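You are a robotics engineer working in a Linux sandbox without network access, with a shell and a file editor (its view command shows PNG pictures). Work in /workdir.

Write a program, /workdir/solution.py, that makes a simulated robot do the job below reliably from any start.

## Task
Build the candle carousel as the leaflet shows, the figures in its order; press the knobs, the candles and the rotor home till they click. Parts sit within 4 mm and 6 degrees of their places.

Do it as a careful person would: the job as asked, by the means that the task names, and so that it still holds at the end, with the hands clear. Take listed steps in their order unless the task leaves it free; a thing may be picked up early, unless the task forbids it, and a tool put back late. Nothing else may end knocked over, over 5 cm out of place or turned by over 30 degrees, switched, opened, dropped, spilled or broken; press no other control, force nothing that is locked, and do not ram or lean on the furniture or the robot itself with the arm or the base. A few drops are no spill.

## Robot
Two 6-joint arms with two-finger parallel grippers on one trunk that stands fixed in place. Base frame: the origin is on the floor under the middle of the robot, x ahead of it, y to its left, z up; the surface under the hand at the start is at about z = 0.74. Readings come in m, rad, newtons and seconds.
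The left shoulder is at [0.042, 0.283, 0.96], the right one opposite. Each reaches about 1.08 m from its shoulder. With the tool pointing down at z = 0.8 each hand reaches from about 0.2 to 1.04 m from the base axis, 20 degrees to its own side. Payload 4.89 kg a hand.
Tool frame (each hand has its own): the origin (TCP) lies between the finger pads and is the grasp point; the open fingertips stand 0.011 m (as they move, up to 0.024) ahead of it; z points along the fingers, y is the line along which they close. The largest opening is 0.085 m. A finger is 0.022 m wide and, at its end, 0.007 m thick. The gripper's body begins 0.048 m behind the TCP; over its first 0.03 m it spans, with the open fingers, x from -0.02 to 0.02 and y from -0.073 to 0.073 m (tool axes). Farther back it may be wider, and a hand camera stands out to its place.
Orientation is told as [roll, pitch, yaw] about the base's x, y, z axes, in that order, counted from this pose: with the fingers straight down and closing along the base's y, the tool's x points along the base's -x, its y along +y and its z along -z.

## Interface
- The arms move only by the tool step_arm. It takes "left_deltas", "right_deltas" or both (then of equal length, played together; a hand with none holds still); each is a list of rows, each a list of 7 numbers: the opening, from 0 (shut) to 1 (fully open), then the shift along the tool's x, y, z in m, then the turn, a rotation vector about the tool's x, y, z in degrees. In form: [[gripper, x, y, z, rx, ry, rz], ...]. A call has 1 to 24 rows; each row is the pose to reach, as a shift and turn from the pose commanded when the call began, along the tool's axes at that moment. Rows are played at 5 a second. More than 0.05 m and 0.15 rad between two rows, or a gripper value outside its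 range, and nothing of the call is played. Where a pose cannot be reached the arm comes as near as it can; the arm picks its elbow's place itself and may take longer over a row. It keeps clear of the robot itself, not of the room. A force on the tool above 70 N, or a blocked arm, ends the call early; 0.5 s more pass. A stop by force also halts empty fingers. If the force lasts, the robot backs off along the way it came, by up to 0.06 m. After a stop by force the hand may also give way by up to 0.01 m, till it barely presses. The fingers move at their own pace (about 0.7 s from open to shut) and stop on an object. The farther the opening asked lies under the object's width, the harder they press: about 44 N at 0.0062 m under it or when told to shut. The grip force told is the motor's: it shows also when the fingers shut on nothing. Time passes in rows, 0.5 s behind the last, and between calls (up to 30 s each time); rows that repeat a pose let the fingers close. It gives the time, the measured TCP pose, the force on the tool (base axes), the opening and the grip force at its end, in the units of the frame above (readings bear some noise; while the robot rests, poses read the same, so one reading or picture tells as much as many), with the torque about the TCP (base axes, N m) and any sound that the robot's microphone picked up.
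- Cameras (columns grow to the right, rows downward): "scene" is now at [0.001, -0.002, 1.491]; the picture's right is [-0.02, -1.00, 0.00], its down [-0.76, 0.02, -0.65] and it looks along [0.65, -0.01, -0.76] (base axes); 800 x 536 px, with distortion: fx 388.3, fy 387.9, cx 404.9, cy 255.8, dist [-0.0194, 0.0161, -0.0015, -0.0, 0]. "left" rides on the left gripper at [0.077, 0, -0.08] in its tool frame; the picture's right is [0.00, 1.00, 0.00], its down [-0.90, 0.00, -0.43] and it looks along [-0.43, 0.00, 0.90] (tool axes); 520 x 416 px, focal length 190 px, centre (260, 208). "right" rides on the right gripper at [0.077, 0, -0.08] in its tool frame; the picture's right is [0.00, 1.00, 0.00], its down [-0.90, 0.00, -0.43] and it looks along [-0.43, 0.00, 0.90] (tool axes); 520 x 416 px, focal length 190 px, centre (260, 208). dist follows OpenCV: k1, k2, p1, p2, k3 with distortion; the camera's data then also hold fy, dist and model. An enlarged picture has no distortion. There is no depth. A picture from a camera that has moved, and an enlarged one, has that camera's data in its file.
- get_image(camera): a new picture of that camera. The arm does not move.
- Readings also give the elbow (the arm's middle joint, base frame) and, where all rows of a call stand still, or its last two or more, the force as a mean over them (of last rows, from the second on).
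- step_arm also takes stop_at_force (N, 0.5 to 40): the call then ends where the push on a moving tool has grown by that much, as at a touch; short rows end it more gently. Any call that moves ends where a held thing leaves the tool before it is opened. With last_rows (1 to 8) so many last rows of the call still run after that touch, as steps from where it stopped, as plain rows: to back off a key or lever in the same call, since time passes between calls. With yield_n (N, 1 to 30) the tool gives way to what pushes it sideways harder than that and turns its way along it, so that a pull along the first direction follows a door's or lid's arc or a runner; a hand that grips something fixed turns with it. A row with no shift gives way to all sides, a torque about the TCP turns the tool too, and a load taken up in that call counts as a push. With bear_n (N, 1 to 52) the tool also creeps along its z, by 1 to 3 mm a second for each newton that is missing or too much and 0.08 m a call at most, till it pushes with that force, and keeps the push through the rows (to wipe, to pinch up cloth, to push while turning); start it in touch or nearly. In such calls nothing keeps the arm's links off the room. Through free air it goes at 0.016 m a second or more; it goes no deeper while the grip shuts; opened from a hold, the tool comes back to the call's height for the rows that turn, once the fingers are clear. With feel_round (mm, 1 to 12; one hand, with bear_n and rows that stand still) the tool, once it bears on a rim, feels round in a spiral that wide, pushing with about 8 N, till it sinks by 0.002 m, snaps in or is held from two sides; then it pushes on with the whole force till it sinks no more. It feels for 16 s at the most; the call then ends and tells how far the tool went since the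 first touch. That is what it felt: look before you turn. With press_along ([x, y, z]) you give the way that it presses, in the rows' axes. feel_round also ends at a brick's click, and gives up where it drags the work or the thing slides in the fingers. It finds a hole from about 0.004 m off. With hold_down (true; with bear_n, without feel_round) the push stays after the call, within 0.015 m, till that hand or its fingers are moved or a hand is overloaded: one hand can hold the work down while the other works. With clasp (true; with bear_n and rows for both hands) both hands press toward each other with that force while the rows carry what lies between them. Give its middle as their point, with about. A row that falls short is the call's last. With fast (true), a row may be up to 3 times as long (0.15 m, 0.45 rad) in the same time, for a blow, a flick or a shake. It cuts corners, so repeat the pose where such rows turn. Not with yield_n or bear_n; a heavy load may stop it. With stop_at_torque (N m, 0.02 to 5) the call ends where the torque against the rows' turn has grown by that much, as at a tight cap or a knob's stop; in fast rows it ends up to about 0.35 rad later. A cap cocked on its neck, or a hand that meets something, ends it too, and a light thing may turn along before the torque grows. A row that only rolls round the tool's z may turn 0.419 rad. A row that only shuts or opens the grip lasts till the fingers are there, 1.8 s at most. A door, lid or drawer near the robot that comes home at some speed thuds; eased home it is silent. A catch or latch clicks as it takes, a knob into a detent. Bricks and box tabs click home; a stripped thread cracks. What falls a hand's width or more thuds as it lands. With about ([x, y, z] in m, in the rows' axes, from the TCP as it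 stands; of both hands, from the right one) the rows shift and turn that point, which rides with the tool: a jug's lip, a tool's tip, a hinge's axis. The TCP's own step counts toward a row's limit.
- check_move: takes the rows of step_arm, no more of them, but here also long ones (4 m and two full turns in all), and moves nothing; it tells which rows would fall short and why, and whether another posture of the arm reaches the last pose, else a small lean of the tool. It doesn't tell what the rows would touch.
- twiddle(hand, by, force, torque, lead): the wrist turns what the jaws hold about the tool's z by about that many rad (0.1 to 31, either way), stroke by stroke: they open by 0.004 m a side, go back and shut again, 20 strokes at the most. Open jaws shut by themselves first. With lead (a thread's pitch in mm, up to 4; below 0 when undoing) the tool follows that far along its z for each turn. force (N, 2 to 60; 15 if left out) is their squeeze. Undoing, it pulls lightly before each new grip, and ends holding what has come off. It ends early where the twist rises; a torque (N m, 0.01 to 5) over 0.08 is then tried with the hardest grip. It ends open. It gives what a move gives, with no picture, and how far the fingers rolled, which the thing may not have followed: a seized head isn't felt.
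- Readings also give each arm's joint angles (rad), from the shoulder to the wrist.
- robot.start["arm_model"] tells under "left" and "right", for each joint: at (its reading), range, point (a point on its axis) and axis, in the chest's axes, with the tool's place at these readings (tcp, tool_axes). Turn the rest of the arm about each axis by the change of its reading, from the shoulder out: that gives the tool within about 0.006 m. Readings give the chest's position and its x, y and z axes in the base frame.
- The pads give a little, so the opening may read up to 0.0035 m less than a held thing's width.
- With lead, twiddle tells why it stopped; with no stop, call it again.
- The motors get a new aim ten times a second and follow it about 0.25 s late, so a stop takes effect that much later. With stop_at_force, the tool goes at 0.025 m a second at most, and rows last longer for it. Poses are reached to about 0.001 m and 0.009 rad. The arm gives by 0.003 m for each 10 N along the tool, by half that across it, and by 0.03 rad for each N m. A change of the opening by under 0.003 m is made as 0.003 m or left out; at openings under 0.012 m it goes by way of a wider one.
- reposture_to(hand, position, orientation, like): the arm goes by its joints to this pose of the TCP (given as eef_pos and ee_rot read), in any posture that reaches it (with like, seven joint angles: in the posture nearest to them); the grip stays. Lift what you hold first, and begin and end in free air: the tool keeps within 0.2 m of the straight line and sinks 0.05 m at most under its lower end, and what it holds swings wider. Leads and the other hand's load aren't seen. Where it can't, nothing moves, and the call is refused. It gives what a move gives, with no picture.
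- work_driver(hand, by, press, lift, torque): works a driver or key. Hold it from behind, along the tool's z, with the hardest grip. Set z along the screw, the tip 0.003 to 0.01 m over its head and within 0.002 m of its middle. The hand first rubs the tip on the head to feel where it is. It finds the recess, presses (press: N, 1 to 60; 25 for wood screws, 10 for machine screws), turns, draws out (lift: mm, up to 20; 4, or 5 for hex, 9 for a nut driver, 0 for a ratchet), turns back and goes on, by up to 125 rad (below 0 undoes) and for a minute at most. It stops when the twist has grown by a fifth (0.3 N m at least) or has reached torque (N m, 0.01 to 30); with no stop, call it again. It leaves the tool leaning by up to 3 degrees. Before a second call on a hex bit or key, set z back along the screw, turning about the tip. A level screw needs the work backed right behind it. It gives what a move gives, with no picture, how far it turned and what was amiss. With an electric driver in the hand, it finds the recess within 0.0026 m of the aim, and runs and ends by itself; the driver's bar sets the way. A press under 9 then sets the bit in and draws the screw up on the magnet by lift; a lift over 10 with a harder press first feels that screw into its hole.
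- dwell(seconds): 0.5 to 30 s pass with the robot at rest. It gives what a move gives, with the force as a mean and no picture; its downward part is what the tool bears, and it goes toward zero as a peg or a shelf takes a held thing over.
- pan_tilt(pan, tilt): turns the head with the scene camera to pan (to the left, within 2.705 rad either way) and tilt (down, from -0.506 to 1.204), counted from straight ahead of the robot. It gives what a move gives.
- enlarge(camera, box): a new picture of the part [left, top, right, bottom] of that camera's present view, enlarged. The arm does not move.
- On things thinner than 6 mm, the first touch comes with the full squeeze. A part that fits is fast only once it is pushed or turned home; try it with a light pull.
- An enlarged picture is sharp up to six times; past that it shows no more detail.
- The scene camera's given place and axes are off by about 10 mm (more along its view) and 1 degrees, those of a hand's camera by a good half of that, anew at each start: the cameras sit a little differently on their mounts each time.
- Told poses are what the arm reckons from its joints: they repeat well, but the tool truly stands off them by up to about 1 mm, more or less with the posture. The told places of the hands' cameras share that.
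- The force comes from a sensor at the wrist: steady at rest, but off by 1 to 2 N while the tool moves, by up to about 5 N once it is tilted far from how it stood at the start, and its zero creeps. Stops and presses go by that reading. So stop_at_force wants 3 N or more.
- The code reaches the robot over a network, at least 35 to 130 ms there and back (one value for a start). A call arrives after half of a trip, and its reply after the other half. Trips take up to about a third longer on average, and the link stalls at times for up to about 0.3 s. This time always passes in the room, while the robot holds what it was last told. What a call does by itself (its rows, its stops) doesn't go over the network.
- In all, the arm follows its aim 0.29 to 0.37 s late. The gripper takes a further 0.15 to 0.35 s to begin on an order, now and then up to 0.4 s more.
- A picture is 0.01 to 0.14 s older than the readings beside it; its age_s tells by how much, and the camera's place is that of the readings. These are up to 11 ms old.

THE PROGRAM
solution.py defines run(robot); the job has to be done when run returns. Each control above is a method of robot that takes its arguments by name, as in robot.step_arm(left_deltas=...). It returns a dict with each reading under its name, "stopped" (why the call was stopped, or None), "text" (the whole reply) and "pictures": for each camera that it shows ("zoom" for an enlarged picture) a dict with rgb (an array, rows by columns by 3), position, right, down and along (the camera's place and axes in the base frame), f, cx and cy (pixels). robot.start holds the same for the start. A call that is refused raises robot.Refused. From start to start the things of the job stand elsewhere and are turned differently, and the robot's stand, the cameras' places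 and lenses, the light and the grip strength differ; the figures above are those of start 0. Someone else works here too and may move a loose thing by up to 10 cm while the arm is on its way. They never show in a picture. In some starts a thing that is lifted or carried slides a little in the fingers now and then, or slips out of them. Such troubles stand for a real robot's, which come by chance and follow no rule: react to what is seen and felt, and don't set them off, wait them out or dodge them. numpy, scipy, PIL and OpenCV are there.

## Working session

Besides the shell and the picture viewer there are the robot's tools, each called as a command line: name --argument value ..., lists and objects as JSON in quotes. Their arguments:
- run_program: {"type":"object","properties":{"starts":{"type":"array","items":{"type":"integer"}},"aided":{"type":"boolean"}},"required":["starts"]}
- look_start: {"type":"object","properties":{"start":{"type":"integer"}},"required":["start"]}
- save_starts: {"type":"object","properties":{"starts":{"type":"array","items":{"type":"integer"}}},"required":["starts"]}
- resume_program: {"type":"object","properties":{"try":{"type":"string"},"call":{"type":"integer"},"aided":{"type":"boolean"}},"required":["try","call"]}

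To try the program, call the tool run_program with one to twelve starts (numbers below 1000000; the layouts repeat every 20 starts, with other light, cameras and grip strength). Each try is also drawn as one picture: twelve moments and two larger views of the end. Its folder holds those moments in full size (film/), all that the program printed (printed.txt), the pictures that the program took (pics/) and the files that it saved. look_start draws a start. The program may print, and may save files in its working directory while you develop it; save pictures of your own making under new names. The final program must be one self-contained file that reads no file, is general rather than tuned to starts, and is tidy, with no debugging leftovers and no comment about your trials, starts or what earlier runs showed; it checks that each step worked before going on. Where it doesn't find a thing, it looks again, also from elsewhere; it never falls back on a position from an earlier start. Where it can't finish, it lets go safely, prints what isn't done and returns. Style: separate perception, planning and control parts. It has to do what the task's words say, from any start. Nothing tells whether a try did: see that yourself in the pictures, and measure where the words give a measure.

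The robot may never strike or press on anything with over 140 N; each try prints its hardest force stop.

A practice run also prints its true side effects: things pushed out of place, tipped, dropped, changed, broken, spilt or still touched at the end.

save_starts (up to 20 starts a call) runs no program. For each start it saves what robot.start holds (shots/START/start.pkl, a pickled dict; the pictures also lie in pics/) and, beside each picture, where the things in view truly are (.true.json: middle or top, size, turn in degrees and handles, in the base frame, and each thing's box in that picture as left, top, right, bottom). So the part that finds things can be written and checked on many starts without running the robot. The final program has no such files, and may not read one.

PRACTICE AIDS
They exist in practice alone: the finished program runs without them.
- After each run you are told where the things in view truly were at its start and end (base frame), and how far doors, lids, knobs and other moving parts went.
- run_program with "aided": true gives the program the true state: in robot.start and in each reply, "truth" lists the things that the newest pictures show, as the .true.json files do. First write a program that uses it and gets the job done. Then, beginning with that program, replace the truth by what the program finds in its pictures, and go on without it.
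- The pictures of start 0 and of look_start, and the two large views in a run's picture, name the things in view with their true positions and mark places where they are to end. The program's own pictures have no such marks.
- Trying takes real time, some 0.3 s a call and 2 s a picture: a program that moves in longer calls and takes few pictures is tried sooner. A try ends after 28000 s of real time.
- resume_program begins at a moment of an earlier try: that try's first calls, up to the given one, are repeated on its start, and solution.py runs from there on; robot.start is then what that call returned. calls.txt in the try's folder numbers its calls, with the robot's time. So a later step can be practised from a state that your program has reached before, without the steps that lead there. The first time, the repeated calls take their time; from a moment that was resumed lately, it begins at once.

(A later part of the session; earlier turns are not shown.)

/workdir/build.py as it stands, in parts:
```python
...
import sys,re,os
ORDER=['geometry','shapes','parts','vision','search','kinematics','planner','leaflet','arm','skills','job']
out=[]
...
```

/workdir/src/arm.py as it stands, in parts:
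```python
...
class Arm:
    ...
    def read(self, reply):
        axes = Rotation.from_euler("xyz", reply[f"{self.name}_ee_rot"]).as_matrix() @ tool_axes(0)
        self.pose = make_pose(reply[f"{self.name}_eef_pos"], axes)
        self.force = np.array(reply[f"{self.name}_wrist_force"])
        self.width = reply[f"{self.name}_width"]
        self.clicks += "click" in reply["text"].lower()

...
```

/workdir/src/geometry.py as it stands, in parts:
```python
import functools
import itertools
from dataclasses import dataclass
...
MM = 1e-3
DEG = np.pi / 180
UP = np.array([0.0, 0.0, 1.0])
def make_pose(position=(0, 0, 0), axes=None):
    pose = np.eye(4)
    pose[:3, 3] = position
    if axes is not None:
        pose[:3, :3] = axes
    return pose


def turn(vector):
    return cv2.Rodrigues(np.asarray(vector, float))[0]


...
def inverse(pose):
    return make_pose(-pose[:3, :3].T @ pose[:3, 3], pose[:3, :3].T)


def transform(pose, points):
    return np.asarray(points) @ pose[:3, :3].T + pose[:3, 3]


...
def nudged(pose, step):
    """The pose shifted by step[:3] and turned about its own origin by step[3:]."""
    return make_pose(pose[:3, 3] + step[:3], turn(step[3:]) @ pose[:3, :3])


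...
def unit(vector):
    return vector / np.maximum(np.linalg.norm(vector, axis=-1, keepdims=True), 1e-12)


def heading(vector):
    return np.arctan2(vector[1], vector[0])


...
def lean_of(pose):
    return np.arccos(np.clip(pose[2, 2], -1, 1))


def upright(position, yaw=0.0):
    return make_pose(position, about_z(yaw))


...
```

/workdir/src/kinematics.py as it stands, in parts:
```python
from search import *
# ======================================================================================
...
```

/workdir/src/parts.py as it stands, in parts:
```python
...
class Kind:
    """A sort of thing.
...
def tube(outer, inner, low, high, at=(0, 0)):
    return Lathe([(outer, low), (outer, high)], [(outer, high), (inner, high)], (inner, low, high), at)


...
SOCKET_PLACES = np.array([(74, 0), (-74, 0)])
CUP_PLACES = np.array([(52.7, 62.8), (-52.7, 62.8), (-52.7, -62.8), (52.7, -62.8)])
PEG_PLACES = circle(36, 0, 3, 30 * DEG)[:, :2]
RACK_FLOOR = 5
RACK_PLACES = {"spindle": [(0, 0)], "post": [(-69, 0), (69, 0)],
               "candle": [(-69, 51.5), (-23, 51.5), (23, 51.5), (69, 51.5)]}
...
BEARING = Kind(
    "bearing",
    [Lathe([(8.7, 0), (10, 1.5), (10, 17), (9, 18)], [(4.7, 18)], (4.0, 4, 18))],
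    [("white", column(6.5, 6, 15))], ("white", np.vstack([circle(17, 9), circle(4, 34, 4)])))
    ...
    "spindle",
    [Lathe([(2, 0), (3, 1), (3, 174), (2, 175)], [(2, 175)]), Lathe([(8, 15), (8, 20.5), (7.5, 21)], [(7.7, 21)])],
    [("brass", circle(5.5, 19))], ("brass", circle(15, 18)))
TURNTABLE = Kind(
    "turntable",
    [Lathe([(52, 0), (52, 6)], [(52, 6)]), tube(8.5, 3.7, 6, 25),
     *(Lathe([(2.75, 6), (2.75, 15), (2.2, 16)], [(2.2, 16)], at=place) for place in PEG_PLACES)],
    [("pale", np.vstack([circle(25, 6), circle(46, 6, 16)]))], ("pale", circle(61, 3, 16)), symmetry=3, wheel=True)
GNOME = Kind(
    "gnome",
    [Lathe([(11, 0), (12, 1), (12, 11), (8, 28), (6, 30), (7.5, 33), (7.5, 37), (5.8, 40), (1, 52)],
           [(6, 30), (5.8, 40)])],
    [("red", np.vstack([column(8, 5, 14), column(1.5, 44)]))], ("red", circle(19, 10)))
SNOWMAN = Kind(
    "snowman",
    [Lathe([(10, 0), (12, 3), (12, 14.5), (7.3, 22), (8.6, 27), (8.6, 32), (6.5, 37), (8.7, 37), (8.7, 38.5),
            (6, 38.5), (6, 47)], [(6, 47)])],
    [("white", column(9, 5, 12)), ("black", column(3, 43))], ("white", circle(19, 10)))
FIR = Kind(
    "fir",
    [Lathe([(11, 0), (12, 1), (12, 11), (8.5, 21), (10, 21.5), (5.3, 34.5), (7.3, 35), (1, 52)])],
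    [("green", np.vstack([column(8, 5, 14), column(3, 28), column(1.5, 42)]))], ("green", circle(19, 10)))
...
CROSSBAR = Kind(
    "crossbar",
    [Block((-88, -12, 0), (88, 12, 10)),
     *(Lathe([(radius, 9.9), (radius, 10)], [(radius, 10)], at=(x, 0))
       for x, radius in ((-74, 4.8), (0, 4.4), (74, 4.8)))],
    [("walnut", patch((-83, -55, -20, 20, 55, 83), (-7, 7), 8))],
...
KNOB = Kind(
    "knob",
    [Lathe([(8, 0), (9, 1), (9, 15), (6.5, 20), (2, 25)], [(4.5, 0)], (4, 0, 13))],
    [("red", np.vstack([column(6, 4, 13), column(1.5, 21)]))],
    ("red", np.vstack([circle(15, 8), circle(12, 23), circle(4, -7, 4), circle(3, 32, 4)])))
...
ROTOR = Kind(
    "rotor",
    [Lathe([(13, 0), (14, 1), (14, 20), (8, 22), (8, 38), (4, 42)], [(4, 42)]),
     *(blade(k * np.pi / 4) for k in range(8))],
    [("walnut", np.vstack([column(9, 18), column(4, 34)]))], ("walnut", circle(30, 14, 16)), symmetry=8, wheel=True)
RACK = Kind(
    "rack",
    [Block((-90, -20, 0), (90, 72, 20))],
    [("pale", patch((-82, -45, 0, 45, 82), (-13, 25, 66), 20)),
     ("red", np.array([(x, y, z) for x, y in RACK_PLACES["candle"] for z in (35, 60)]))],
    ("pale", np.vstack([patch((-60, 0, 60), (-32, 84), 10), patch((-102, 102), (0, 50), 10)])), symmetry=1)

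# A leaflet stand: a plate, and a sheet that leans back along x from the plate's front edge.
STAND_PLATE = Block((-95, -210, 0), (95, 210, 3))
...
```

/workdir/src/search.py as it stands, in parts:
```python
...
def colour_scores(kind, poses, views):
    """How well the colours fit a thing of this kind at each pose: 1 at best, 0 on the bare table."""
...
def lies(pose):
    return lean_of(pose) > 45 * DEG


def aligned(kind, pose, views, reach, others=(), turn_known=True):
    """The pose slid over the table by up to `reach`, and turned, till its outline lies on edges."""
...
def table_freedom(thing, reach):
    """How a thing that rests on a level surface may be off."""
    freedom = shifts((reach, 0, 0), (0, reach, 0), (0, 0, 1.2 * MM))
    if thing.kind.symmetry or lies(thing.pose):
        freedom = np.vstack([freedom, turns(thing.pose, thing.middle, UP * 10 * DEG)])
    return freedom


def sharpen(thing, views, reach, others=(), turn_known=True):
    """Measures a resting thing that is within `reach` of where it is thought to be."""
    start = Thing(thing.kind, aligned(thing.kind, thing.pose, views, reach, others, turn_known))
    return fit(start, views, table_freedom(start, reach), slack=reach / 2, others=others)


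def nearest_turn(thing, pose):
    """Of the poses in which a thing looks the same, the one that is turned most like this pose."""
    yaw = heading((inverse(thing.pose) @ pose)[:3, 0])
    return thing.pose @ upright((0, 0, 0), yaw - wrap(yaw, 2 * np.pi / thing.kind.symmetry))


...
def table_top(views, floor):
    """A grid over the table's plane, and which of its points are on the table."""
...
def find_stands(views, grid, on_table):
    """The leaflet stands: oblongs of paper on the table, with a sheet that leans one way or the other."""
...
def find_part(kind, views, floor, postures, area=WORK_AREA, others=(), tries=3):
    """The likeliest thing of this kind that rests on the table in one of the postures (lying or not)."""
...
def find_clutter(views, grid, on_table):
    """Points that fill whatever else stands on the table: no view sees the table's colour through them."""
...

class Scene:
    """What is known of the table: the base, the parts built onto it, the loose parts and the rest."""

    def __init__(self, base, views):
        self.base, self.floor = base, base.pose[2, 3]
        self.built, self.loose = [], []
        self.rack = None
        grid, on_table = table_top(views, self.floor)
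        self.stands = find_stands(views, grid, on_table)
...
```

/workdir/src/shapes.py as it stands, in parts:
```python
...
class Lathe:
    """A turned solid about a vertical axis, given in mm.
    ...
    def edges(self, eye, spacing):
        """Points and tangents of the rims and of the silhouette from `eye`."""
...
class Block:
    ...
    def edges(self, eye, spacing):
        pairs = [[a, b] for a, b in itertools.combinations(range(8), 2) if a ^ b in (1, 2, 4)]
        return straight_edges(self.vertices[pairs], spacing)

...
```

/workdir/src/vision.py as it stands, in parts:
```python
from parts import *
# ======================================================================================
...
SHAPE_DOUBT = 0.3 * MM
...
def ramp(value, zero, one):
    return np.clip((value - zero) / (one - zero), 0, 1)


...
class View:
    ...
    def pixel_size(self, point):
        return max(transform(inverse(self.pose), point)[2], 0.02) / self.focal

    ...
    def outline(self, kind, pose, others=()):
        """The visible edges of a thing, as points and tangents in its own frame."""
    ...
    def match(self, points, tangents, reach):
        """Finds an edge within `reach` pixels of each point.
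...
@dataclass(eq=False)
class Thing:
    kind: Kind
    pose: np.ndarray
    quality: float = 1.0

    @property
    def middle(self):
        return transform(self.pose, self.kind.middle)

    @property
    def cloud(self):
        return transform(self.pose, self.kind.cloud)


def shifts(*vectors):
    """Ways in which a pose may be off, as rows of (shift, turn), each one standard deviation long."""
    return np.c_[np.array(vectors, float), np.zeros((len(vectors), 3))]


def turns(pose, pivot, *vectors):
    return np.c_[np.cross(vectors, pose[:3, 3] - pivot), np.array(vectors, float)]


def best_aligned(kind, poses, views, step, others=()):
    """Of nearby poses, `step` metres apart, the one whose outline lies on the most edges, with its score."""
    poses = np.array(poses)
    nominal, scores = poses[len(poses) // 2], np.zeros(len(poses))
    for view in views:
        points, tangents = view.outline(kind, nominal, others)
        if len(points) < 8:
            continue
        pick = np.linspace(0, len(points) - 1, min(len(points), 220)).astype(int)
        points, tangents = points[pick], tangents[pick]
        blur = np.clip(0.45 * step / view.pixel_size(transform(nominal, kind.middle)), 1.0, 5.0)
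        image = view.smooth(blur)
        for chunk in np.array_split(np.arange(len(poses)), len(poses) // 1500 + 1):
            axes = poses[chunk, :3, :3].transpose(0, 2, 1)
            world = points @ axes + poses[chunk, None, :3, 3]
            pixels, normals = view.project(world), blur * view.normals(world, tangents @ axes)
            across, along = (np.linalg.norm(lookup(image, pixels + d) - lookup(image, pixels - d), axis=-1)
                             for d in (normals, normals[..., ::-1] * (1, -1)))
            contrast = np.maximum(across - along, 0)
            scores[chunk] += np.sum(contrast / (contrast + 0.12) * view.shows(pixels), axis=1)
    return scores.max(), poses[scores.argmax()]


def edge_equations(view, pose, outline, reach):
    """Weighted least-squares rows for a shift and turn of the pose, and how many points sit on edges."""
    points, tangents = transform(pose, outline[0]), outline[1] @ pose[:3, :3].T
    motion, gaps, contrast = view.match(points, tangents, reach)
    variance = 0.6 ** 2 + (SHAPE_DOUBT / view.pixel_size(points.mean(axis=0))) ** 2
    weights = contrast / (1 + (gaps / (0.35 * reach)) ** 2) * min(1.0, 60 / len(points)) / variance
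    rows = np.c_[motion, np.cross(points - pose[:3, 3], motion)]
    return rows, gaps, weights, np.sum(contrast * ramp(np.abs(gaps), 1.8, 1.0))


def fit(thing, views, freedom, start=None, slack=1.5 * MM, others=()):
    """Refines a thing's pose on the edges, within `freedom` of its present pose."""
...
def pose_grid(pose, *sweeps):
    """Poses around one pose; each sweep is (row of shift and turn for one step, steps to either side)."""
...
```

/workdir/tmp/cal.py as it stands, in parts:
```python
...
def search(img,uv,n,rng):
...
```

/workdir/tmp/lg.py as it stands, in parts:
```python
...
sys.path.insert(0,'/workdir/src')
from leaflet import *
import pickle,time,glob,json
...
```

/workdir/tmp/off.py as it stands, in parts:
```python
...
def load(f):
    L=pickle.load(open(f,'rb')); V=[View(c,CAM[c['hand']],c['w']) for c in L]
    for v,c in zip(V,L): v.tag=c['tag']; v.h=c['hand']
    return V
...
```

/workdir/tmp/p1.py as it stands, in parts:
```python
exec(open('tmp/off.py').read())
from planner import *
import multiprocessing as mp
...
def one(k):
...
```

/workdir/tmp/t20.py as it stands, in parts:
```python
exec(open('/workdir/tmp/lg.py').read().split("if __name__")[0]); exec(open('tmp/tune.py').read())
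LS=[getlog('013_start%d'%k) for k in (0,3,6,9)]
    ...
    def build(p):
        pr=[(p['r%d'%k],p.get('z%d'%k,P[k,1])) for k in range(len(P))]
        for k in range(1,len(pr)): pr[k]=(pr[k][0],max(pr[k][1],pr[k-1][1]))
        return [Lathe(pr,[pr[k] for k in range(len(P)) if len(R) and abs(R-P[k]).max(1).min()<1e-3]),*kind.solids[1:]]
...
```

View /workdir/tmp/f.png

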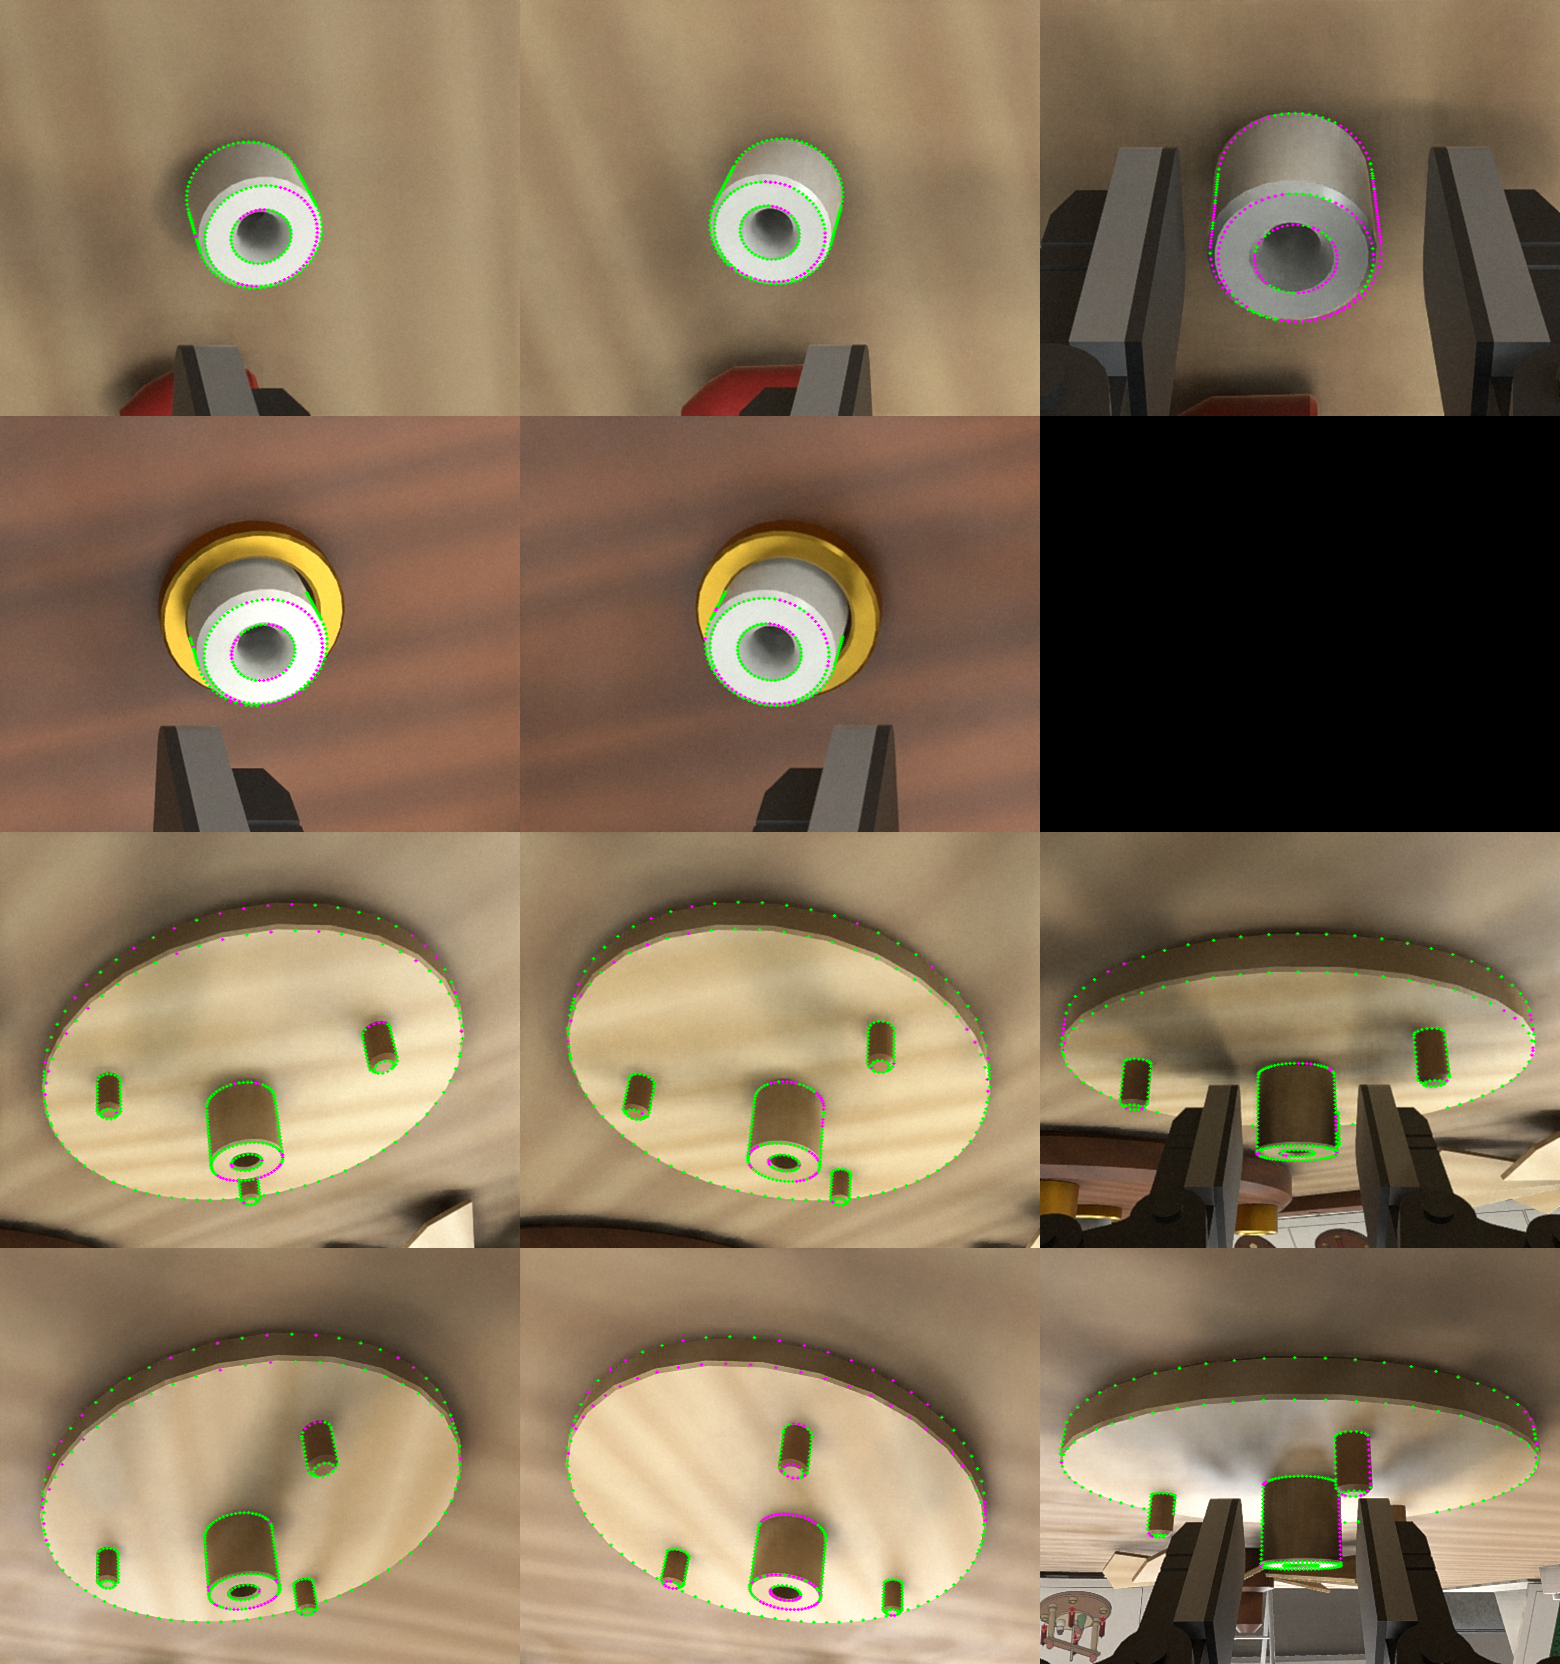

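```bash
cd /workdir && cp -r src tmp/src_v1 && python - <<'E'
import re
def sub(f,a,b,n=1):
    t=open(f).read(); assert t.count(a)>=1,(f,a); open(f,'w').write(t.replace(a,b) if n==0 else t.replace(a,b,n))
P='src/parts.py'
sub(P,"[Lathe([(8.7, 0), (10, 1.5), (10, 17), (9, 18)], [(4.7, 18)], (4.0, 4, 18))]","[Lathe([(9, 0), (10, 1), (10, 17), (9, 18)], [(4.85, 18)], (4.0, 5, 18))]")
sub(P,"[Lathe([(2, 0), (3, 1), (3, 174), (2, 175)], [(2, 175)]), Lathe([(8, 15), (8, 20.5), (7.5, 21)], [(7.7, 21)])]","[Lathe([(1.2, 0), (3, 2), (3, 174), (2, 175)], [(2, 175)]), Lathe([(8, 15), (8, 21)], [(8, 21)])]")
sub(P,"""    [Lathe([(52, 0), (52, 6)], [(52, 6)]), tube(8.5, 3.7, 6, 25),
     *(Lathe([(2.75, 6), (2.75, 15), (2.2, 16)], [(2.2, 16)], at=place) for place in PEG_PLACES)],""",
"""    [Lathe([(51.9, 0), (51.9, 5.2), (51.3, 6)], [(51.3, 6)]), tube(8.8, 3.8, 6, 24),
     *(Lathe([(2.9, 6), (2.9, 15), (2, 16)], [(2, 16)], at=place) for place in PEG_PLACES)],""")
sub(P,"""    [Lathe([(11, 0), (12, 1), (12, 11), (8, 28), (6, 30), (7.5, 33), (7.5, 37), (5.8, 40), (1, 52)],
           [(6, 30), (5.8, 40)])],""","""    [Lathe([(10.8, 0), (11.9, 1), (11.8, 12.5), (8, 28), (6.3, 30), (7.4, 32), (7.5, 36.5), (5.8, 40), (0.9, 52)],
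           [(6.3, 30), (5.8, 40)])],""")
sub(P,"""    [Lathe([(10, 0), (12, 3), (12, 14.5), (7.3, 22), (8.6, 27), (8.6, 32), (6.5, 37), (8.7, 37), (8.7, 38.5),
            (6, 38.5), (6, 47)], [(6, 47)])],""","""    [Lathe([(10.2, 0), (12, 3), (12, 15), (7.4, 22.7), (9, 27.3), (8.8, 32), (7, 37), (8.9, 37), (8.9, 38.6),
            (6, 38.6), (6, 47)], [(6, 47)])],""")
sub(P,"[Lathe([(11, 0), (12, 1), (12, 11), (8.5, 21), (10, 21.5), (5.3, 34.5), (7.3, 35), (1, 52)])]","[Lathe([(11, 0), (11.9, 1), (11.9, 11.2), (8.4, 21.2), (10.4, 21.9), (5.6, 34.4), (7.4, 34.9), (0.9, 52)])]")
sub(P,"# A leaflet stand:",'''# The room that the spindle may lean into as long as no crossbar holds it.
SWAY = Kind("sway", [Lathe([(5, 30), (19, 175)])], [])

# A leaflet stand:''')
V='src/vision.py'
sub(V,'''def best_aligned(kind, poses, views, step, others=()):
    """Of nearby poses, `step` metres apart, the one whose outline lies on the most edges, with its score."""''',
'''def best_aligned(kind, poses, views, step, others=(), pull=0.0):
    """Of nearby poses, `step` metres apart, the one whose outline lies on the most edges, with its score.

    pull: the share of its score that a pose loses for each metre that it is from the middle one.
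    """''')
sub(V,'''    return scores.max(), poses[scores.argmax()]''','''    scores = (scores + 1) * (1 - pull * np.linalg.norm((poses - nominal)[:, :3] @ np.r_[kind.middle, 1], axis=1))
    return scores.max(), poses[scores.argmax()]''')
sub(V,'''    motion, gaps, contrast = view.match(points, tangents, reach)
    variance = 0.6 ** 2 + (SHAPE_DOUBT / view.pixel_size(points.mean(axis=0))) ** 2
    weights = contrast / (1 + (gaps / (0.35 * reach)) ** 2) * min(1.0, 60 / len(points)) / variance
    rows = np.c_[motion, np.cross(points - pose[:3, 3], motion)]
    return rows, gaps, weights, np.sum(contrast * ramp(np.abs(gaps), 1.8, 1.0))''','''    doubt = SHAPE_DOUBT / view.pixel_size(points.mean(axis=0))
    reach = max(reach, 1.5 * doubt)
    motion, gaps, contrast = view.match(points, tangents, reach)
    weights = contrast / (1 + (gaps / (0.35 * reach)) ** 2) * min(1.0, 60 / len(points)) / (0.6 ** 2 + doubt ** 2)
    rows = np.c_[motion, np.cross(points - pose[:3, 3], motion)]
    return rows, gaps, weights, np.sum(contrast * ramp(np.abs(gaps) / max(1.0, 0.7 * doubt), 1.8, 1.0))''')
sub(V,'''class Thing:
    kind: Kind
    pose: np.ndarray
    quality: float = 1.0
''','''class Thing:
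    """A thing at a pose; quality is the share of its visible outline that was found on edges."""
    kind: Kind
    pose: np.ndarray
    quality: float = 1.0
''')
E
cat > src/leaflet.py <<'E'
from parts import *
# ======================================================================================
# The leaflet's steps, in their order.
# ======================================================================================


@dataclass(eq=False)
class Step:
    """One part going onto its host (an earlier step; None for the base).

    place: where its foot ends in the host's frame, and depth: how far it slides to get there (mm).
    """
    kind: Kind
    host: "Step"
    place: tuple
    depth: float
    clicks: bool = False


BEARING_STEP = Step(BEARING, None, (0, 0, 18.4), 6.1)
SPINDLE_STEP = Step(SPINDLE, BEARING_STEP, (0, 0, 5), 13)
TURNTABLE_STEP = Step(TURNTABLE, SPINDLE_STEP, (0, 0, 21), 154)
FIGURE_STEPS = [Step(kind, TURNTABLE_STEP, (*PEG_PLACES[peg], 6), 10) for kind, peg in ((GNOME, 1), (SNOWMAN, 0), (FIR, 2))]
POST_STEPS = [Step(POST, None, (*place, 18.4), 13.4) for place in SOCKET_PLACES]
CROSSBAR_STEP = Step(CROSSBAR, None, (0, 0, 144.4), 22)
KNOB_STEPS = [Step(KNOB, post, (0, 0, 136), 12, clicks=True) for post in POST_STEPS]
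CANDLE_STEPS = [Step(CANDLE, None, (*place, 18.4), 12.7, clicks=True) for place in CUP_PLACES]
ROTOR_STEP = Step(ROTOR, SPINDLE_STEP, (0, 0, 160), 15, clicks=True)

LEAFLET = [BEARING_STEP, SPINDLE_STEP, TURNTABLE_STEP, *FIGURE_STEPS, *POST_STEPS, CROSSBAR_STEP,
           *KNOB_STEPS, *CANDLE_STEPS, ROTOR_STEP]
E
python - <<'E'
import re
t=open('/workdir/src/search.py').read()
i=t.index('class Scene:'); open('/workdir/src/search.py','w').write(t[:i].rstrip()+'\n')
def sub(f,a,b,n=1):
    t=open(f).read(); assert t.count(a)>=1,(f,a); open(f,'w').write(t.replace(a,b,n))
sub('/workdir/src/vision.py','from parts import *','from leaflet import *')
sub('/workdir/src/kinematics.py','from search import *','from scene import *')
sub('/workdir/src/arm.py','from leaflet import *','from planner import *')
sub('/workdir/build.py',"ORDER=['geometry','shapes','parts','vision','search','kinematics','planner','leaflet','arm','skills','job']","ORDER=['geometry','shapes','parts','leaflet','vision','search','fallen','scene','kinematics','planner','arm','skills','job']")
sub('/workdir/tmp/lg.py','from leaflet import *','from planner import *')
E
cat > src/fallen.py <<'E'
from search import *


def find_fallen(kind, views, scene):
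    return None
E
cat > src/scene.py <<'E'
from fallen import *
# ======================================================================================
# Perception, part 4: keeping track of the build, the loose parts and what a hand holds.
# ======================================================================================

SEEN = 0.5


def drift(kind, first, second):
    """How far a thing's ends (and its rim, unless it is round) lie apart in two poses."""
    ends = np.array([0 * UP, kind.height * UP] + [(kind.radius, 0, 0)] * bool(kind.symmetry))
    return np.linalg.norm(transform(first, ends) - transform(second, ends), axis=1).max()


def is_in_view(thing, views, others):
    return sum(len(view.outline(thing.kind, thing.pose, others)[0]) for view in views) >= 25


def measure_resting(part, views, others):
    """Measures a loose part from close by; a tall one may lean, and one that lies may be propped up."""
    pose, kind = part.pose, part.kind
    if kind is KNOB and lies(pose):
        starts = [nudged(pose, turns(pose, part.middle, UP * yaw)[0]) for yaw in np.arange(8) * np.pi / 4]
        part = max((sharpen(Thing(kind, start), views, 6 * MM, others) for start in starts), key=lambda seen: seen.quality)
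    else:
        part = sharpen(part, views, 6 * MM, others)
    level = unit(np.cross(part.pose[:3, 2], UP)) if lies(pose) else None
    leans = [level * DEG] if lies(pose) else np.eye(3)[:2] * (0.5 * DEG if kind in (SPINDLE, POST, CANDLE) else 0.05 * DEG)
    return fit(part, views, np.vstack([table_freedom(part, MM), turns(part.pose, part.middle, *leans)]), others=others)


def measure_seated(part, views, others):
    """Measures a built part: it may lean, be turned or stand proud of its seat."""
    kind, pose, foot = part.kind, part.pose, part.pose[:3, 3]
    x, y, z = pose[:3, :3].T
    if kind in (SPINDLE, POST):
        swing = 2 * MM / kind.height
        sweeps = [(row, 14 if kind is SPINDLE else 4) for row in turns(pose, foot, x * swing, y * swing)]
        pose = best_aligned(kind, pose_grid(pose, *sweeps), views, 2 * MM, others, pull=3)[1]
    else:
        sweeps = zip(shifts(x * MM, y * MM, z * MM), (2, 2, 12))
        pose = best_aligned(kind, pose_grid(pose, *sweeps), views, MM, others, pull=3)[1]
    lean = {TURNTABLE: 2.0, BEARING: 0.3}.get(kind, 1.0) * DEG
    freedom = np.vstack([shifts(*np.eye(3) * 0.7 * MM), turns(pose, pose[:3, 3], x * lean, y * lean)])
    if kind.symmetry:
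        freedom = np.vstack([freedom, turns(pose, pose[:3, 3], z * 3 * DEG)])
    return fit(Thing(kind, pose), views, freedom, slack=2.5 * MM, others=others)


def settled_in_hand(part, grasp_point):
    """A part's pose in the tool's frame once the pads have turned it flush and centred it."""
    closing = part.pose[1, :3]
    if part.kind is CROSSBAR:
        flush = np.array([0, np.sign(closing[1]), 0])
    else:
        flush = unit(closing * ((0, 0, 1) if abs(closing[2]) > 0.7 else (1, 1, 0)))
    axes = part.pose[:3, :3] @ turn(np.cross(flush, closing))
    return make_pose(transform(part.pose, grasp_point) * (1, 0, 1) - axes @ grasp_point, axes)


def measure_held(load, view):
    """Measures a held part (given in the tool's frame), which may have slid and swung between the pads."""
    part, (x, y, z, pivot) = Thing(load.kind, view.tool @ load.pose), view.tool[:3].T
    pivot = pivot + 12 * MM * z
    swing = np.clip(1.2 * MM / np.linalg.norm(part.cloud - pivot, axis=1).max(), 0.5 * DEG, 3 * DEG)
    sweeps = zip(np.vstack([shifts(x * MM, z * MM), turns(part.pose, pivot, y * swing)]), (8, 12, 8))
    start = best_aligned(part.kind, pose_grid(part.pose, *sweeps), [view], 1.2 * MM, pull=5)[1]
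    freedom = np.vstack([shifts(x * 3 * MM, y * 0.2 * MM, z * 3 * MM),
                         turns(start, pivot, x * 0.3 * DEG, y * 2 * DEG, z * 0.3 * DEG)])
    seen = fit(part, [view], freedom, start)
    return Thing(load.kind, inverse(view.tool) @ seen.pose, seen.quality)


class Scene:
    """What is known of the table: the base, the parts built onto it (by step), the loose parts and the rest."""

    def __init__(self, base):
        self.base, self.floor = base, base.pose[2, 3]
        self.built, self.loose, self.racked = {}, [], []
        self.rack, self.stands = None, []
        self.clutter = self.places = np.zeros((0, 3))

    @property
    def things(self):
        return [self.base, *self.built.values(), *self.loose, *self.stands, *([self.rack] if self.rack else [])]

    @property
    def wanted(self):
        """The kinds of the parts that are still to be built in, but whose place is not known."""
        known = Counter(part.kind for part in self.loose)
        return list((Counter(step.kind for step in LEAFLET if step not in self.built) - known).elements())

    def near(self, point, reach, *besides):
        return [thing for thing in self.things if thing not in besides
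                and np.linalg.norm((thing.middle - point)[:2]) < reach + thing.kind.radius]

    def obstacles(self, *besides, sway=True):
        things = [thing for thing in self.things if thing not in besides]
        if sway and SPINDLE_STEP in self.built and CROSSBAR_STEP not in self.built:
            things.append(Thing(SWAY, self.seat(SPINDLE_STEP)))
        return cKDTree(np.vstack([self.clutter, *(thing.cloud for thing in things)]))

    # ---- the build

    def seat(self, step):
        """Where a step's part belongs, given how its host stands."""
        host = self.built[step.host] if step.host else self.base
        seat = host.pose @ upright(np.array(step.place) * MM)
        return upright(seat[:3, 3], heading(seat[:3, 0])) if step is SPINDLE_STEP else seat

    def move(self, host, pose):
        """Moves the base (host None) or a built part, with all that it carries."""
        thing = self.built[host] if host else self.base
        change = pose @ inverse(thing.pose)
        thing.pose = pose
        for step, part in self.built.items():
            if step.host is host:
                self.move(step, change @ part.pose)

    def undo(self, host):
        """Strikes a step, and those that rest on it, from the built ones."""
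        for step in [step for step in self.built if step.host is host]:
            self.undo(step)
        return self.built.pop(host)

    def measure_base(self, views):
        seen = sharpen(self.base, views, 4 * MM, self.near(self.base.middle, 0.15, self.base))
        if seen.quality > SEEN:
            self.move(None, seen.pose)
        return seen.quality > SEEN

    def measure_built(self, step, views):
        """Measures a built part anew; tells whether it was found, or None if the views do not show its place."""
        part = self.built[step]
        others = self.near(self.base.middle, 0.15, part)
        if not is_in_view(part, views, others):
            return None
        if part.kind.wheel:
            self.move(step, self.turned(step, views, others))
        seen = measure_seated(part, views, others)
        if seen.quality > SEEN:
            self.move(step, seen.pose)
        return seen.quality > SEEN

    def turned(self, step, views, others):
        """The turntable's or the rotor's pose after it may have turned by itself; figures tell by how much."""
        part = self.built[step]
        figures = [figure for figure in self.built if figure.host is step]
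        if not figures:
            return nearest_turn(Thing(part.kind, aligned(part.kind, part.pose, views, 3 * MM, others, False)), part.pose)
        poses = np.array([part.pose @ upright((0, 0, 0), yaw) for yaw in np.arange(0, 360, 2) * DEG])
        scores = sum(colour_scores(figure.kind, poses @ upright(np.array(figure.place) * MM), views) for figure in figures)
        return poses[ndimage.gaussian_filter1d(scores, 3, mode="wrap").argmax()]

    def is_home(self, step):
        """Whether a built part is down on its seat and stands straight on it."""
        error = inverse(self.seat(step)) @ self.built[step].pose
        return np.hypot(*error[:2, 3]) < 3 * MM and abs(error[2, 3]) < 2.5 * MM and lean_of(error) < 7 * DEG

    # ---- the table

    @staticmethod
    def mask(views, things):
        for view, thing in itertools.product(views, things):
            view.mask(thing.kind.solids, thing.pose)

    def take_stock(self, views):
        """Brings everything on the table up to date, from views that cover it."""
        grid, on_table = table_top(views, self.floor)
        self.stands = find_stands(views, grid, on_table)
        self.mask(views, [self.base, *self.built.values(), *self.stands])
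        self.find_rack(views)
        self.loose = [part for part in self.loose if part in self.racked or self.is_still_there(part, views)]
        self.mask(views, self.things)
        for kind in sorted(self.wanted, key=lambda kind: -kind.radius):
            self.add(find_part(kind, views, self.floor, [kind is KNOB], others=self.stands), views)
        self.places = grid[::4, ::4][ndimage.binary_erosion(on_table, iterations=24)[::4, ::4]]
        clutter = find_clutter(views, grid, on_table)
        known = cKDTree(np.vstack([thing.cloud[:, :2] for thing in (self.base, *self.built.values(), *self.loose)]))
        self.clutter = clutter[known.query(clutter[:, :2])[0] > 10 * MM]

    def is_still_there(self, thing, views):
        return sharpen(thing, views, 3 * MM, self.near(thing.middle, 0.2, thing)).quality > 0.6

    def find_rack(self, views):
        if self.rack and self.is_still_there(self.rack, views):
            return
        rack = find_part(RACK, views, self.floor, [False], others=self.stands, tries=2)
        if rack and self.rack:
            for part in self.racked:
                part.pose = rack.pose @ inverse(self.rack.pose) @ part.pose
        elif rack:
            self.racked = [Thing(kind, rack.pose @ upright(np.r_[place, RACK_FLOOR] * MM))
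                           for kind in (SPINDLE, POST, CANDLE) for place in RACK_PLACES[kind.name]]
            self.loose += self.racked
        self.rack = rack or self.rack

    def add(self, part, views):
        if part:
            self.loose.append(part)
            self.mask(views, [part])

    def remove(self, part):
        self.loose.remove(part)
        self.racked = [other for other in self.racked if other is not part]
E
sed -i 's/^import itertools$/import itertools\nfrom collections import Counter/' src/geometry.py; cat tmp/off.py; cat tmp/p1.py
```

```text
import sys,os; os.environ['OMP_NUM_THREADS']='1'; os.environ['OPENBLAS_NUM_THREADS']='1'
sys.path.insert(0,'src')
from vision import *
import pickle,time
np.set_printoptions(precision=2,suppress=True,linewidth=170)
ST=pickle.load(open('shots/0/start.pkl','rb'))
def tool_of(r,h): return make_pose(r[h+'_eef_pos'],Rotation.from_euler('xyz',r[h+'_ee_rot']).as_matrix()@np.diag([-1.,1,-1]))
CAM={h:Camera(ST['pictures'][h],tool_of(ST,h)) for h in('left','right')}
for h in CAM:
    m=np.load(f'tmp/mount_{h}.npy'); CAM[h].correction=make_pose(m[:3]*MM,turn(m[3:]*DEG))
def load(f):
    L=pickle.load(open(f,'rb')); V=[View(c,CAM[c['hand']],c['w']) for c in L]
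    for v,c in zip(V,L): v.tag=c['tag']; v.h=c['hand']
    return V
def overlay(v,things,scale=1,others=(),text=''):
    im=cv2.resize(v.rgb[...,::-1],None,fx=scale,fy=scale,interpolation=cv2.INTER_CUBIC).copy()
    for t in things:
        P,T=v.outline(t.kind,t.pose,others)
        if not len(P): continue
        W=transform(t.pose,P); uv=v.project(W); _,g,c=v.match(W,T@t.pose[:3,:3].T,2)
        for p,ok in zip(uv,(c>.5)&(abs(g)<1.3)): cv2.circle(im,tuple(np.round(((p+.5)*scale-.5)*8).astype(int)),8,(0,255,0) if ok else (255,0,255),-1,cv2.LINE_AA,3)
    cv2.putText(im,text,(4,16),0,.5,(255,255,0),2)
    return im
def sheet(ims,cols,f='tmp/a.png'):
    while len(ims)%cols: ims.append(ims[0]*0)
    cv2.imwrite(f,np.vstack([np.hstack(ims[i:i+cols]) for i in range(0,len(ims),cols)]))
def vec(T): return np.r_[T[:3,3]*1000,turn_vector(T[:3,:3])/DEG]
def lying(c,yaw,k): 
    R=about_z(yaw)@turn([0,np.pi/2,0]); return make_pose(np.array(c)-R@k.middle,R)
import json,glob
def survey(k):
    st=pickle.load(open(f'shots/{k}/start.pkl','rb'))
    cams={h:Camera(st['pictures'][h],tool_of(st,h)) for h in('left','right')}
    L=pickle.load(open(f'runs/{"009" if k<10 else "010"}_start{k}/log.pkl','rb'))
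    return cams,[View(c,cams[c['hand']],c['w']) for c in L]
def truth(k): return json.load(open(f'shots/{k}/pics/000_scene.true.json'))['things']
def rect(v,origin,ex,ey,w,h,px=.001):
    g=np.stack(np.meshgrid(np.arange(w),np.arange(h)),-1)*px
    P=np.array(origin)+g[...,:1]*np.array(ex)+g[...,1:]*np.array(ey); uv=v.project(P)
    im=lookup(v.rgb,uv); im[~v.shows(uv,0)]=0; return im[...,::-1].copy()
def csurvey(k):
    cams,V=survey(k); c,p=pickle.load(open('tmp/cals.pkl','rb'))[k]
    for h in cams: cams[h].correction,cams[h].table_tone=c[h]
    return V,Thing(BASE,p)
exec(open('tmp/off.py').read())
from planner import *
import multiprocessing as mp
R=pickle.load(open('tmp/scenes.pkl','rb'))
KK={x.name:x for x in(BEARING,SPINDLE,TURNTABLE,GNOME,SNOWMAN,FIR,POST,CROSSBAR,KNOB,CANDLE,ROTOR)}
class A:
    def __init__(s,n,st): s.name=n; s.kinematics=Kinematics(st['arm_model'][n],np.array(st['chest position'])); s.active=False; s.aim=make_pose([.38,s.kinematics.side*.62,1.2],tool_axes(0))
    @property
    def effort(s): return 0.0 if s.active else 0.3
def scene(k):
    r=R[k]; S=Scene.__new__(Scene); S.base=Thing(BASE,r['base']); S.floor=r['base'][2,3]; S.built=[]; S.loose=[Thing(KK[n],p) for n,p in r['loose']]
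    S.stands=[Thing(STAND,p) for p in r['stands']]; S.rack=Thing(RACK,r['rack']); C=r['clutter']
    for t in S.loose:
        if t.kind is ROTOR: C=C[np.linalg.norm((C-t.middle)[:,:2],axis=1)>t.kind.radius+.008]
    S.clutter=C; return S
STEPS=[(BEARING,(0,0,18.4),6),(SPINDLE,(0,0,22.4),14),(TURNTABLE,(0,0,43.4),154),(GNOME,(*PEG_PLACES[1],49.4),10),(SNOWMAN,(*PEG_PLACES[0],49.4),10),(FIR,(*PEG_PLACES[2],49.4),10),
 *[(POST,(*p,18.4),13) for p in SOCKET_PLACES],(CROSSBAR,(0,0,144.4),53),*[(KNOB,(*p,154.4),12) for p in SOCKET_PLACES],*[(CANDLE,(*p,18.4),13) for p in CUP_PLACES],(ROTOR,(0,0,180),18)]
def eul(T):
    a=Rotation.from_matrix(T[:3,:3]@tool_axes(0)).as_euler('ZXY')/DEG; return '%4.0f/%3.0f'%(a[0],-a[2])
N='body conn cam brkt pad fing link knuck pad fing link knuck wrist arm'.split()
def why(k,S,arms,part):
    print('==',k,part.kind.name,part.middle); rows=[]
    for g in grasps_of(part):
        for a in arms:
            room=Room(obstacles_of(S,part),S.floor,a.kinematics,g.width+GRASP_PLAY); p=part.pose@g.pick; q=a.kinematics.posture(p)
            if q is None: continue
            G=room.gaps(p,q[1]); rows.append((G.min(),a.name,eul(p),[(N[i],round(G[i]*1000)) for i in np.argsort(G)[:3] if G[i]<.02],room.lookouts(p,LOOK_RISE) is not None))
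    for r in sorted(rows,key=lambda r:-r[0])[:5]: print('   ',r[1:])
def one(k):
    st=pickle.load(open(f'shots/{k}/start.pkl','rb')); arms=[A('left',st),A('right',st)]; S=scene(k); out=[]; T0=time.time()
    for kind,at,depth in STEPS:
        t0=time.time(); seat=S.base.pose@upright(np.array(at)*MM)
        part=[t for t in S.loose if t.kind is kind][0]
        if 'SHIFT' in os.environ and not part.kind in(SPINDLE,POST,CANDLE): pass
        tr=TransferPlanner(arms,S,part).to_seat(seat,depth*MM+.04); pre=''
        if tr is None or tr.cost>3:
            mv=TransferPlanner(arms,S,part).to_open_place(table_grid(np.array([(.36,-.4),(.72,.4)]),.02,S.floor).reshape(-1,3))
            pre='[direct %s stage %s]'%(tr and round(tr.cost,1),mv and '%.1f %s %s w%.0f'%(mv.cost,mv.arm.name,eul(part.pose@mv.grasp.pick),mv.grasp.width*1000))
            if mv and (tr is None or mv.cost<tr.cost-1):
                part.pose=mv.goal; tr=TransferPlanner(arms,S,part).to_seat(seat,depth*MM+.04)
        if tr is None: why(k,S,arms,part); out.append('%-9s NONE %s %.1fs'%(kind.name,pre,time.time()-t0)); S.loose.remove(part); S.built.append(Thing(kind,seat)); continue
        out.append('%-9s %-5s pick %s place %s cost %.2f %s %.1fs'%(kind.name,tr.arm.name,eul(part.pose@tr.grasp.pick),eul(tr.goal@tr.grasp.hold),tr.cost,pre,time.time()-t0))
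        for a in arms:
            a.active=a is tr.arm; a.aim=shifted(tr.goal@tr.grasp.hold,UP*(depth*MM+.04)) if a.active else make_pose([.38,a.kinematics.side*.62,1.2],tool_axes(0))
        S.loose.remove(part); S.built.append(Thing(kind,tr.goal))
    if V: print(k,'\n'.join(out),flush=True)
    else: print(k,'%.0fs'%(time.time()-T0),'; '.join(o for o in out if 'NO' in o or '[' in o or float(o.split('cost')[1].split()[0])>2),flush=True)
ks=[int(a) for a in sys.argv[1:]]; V=len(ks)>0
with mp.Pool(2) as p: p.map(one,ks or range(20),1)
```

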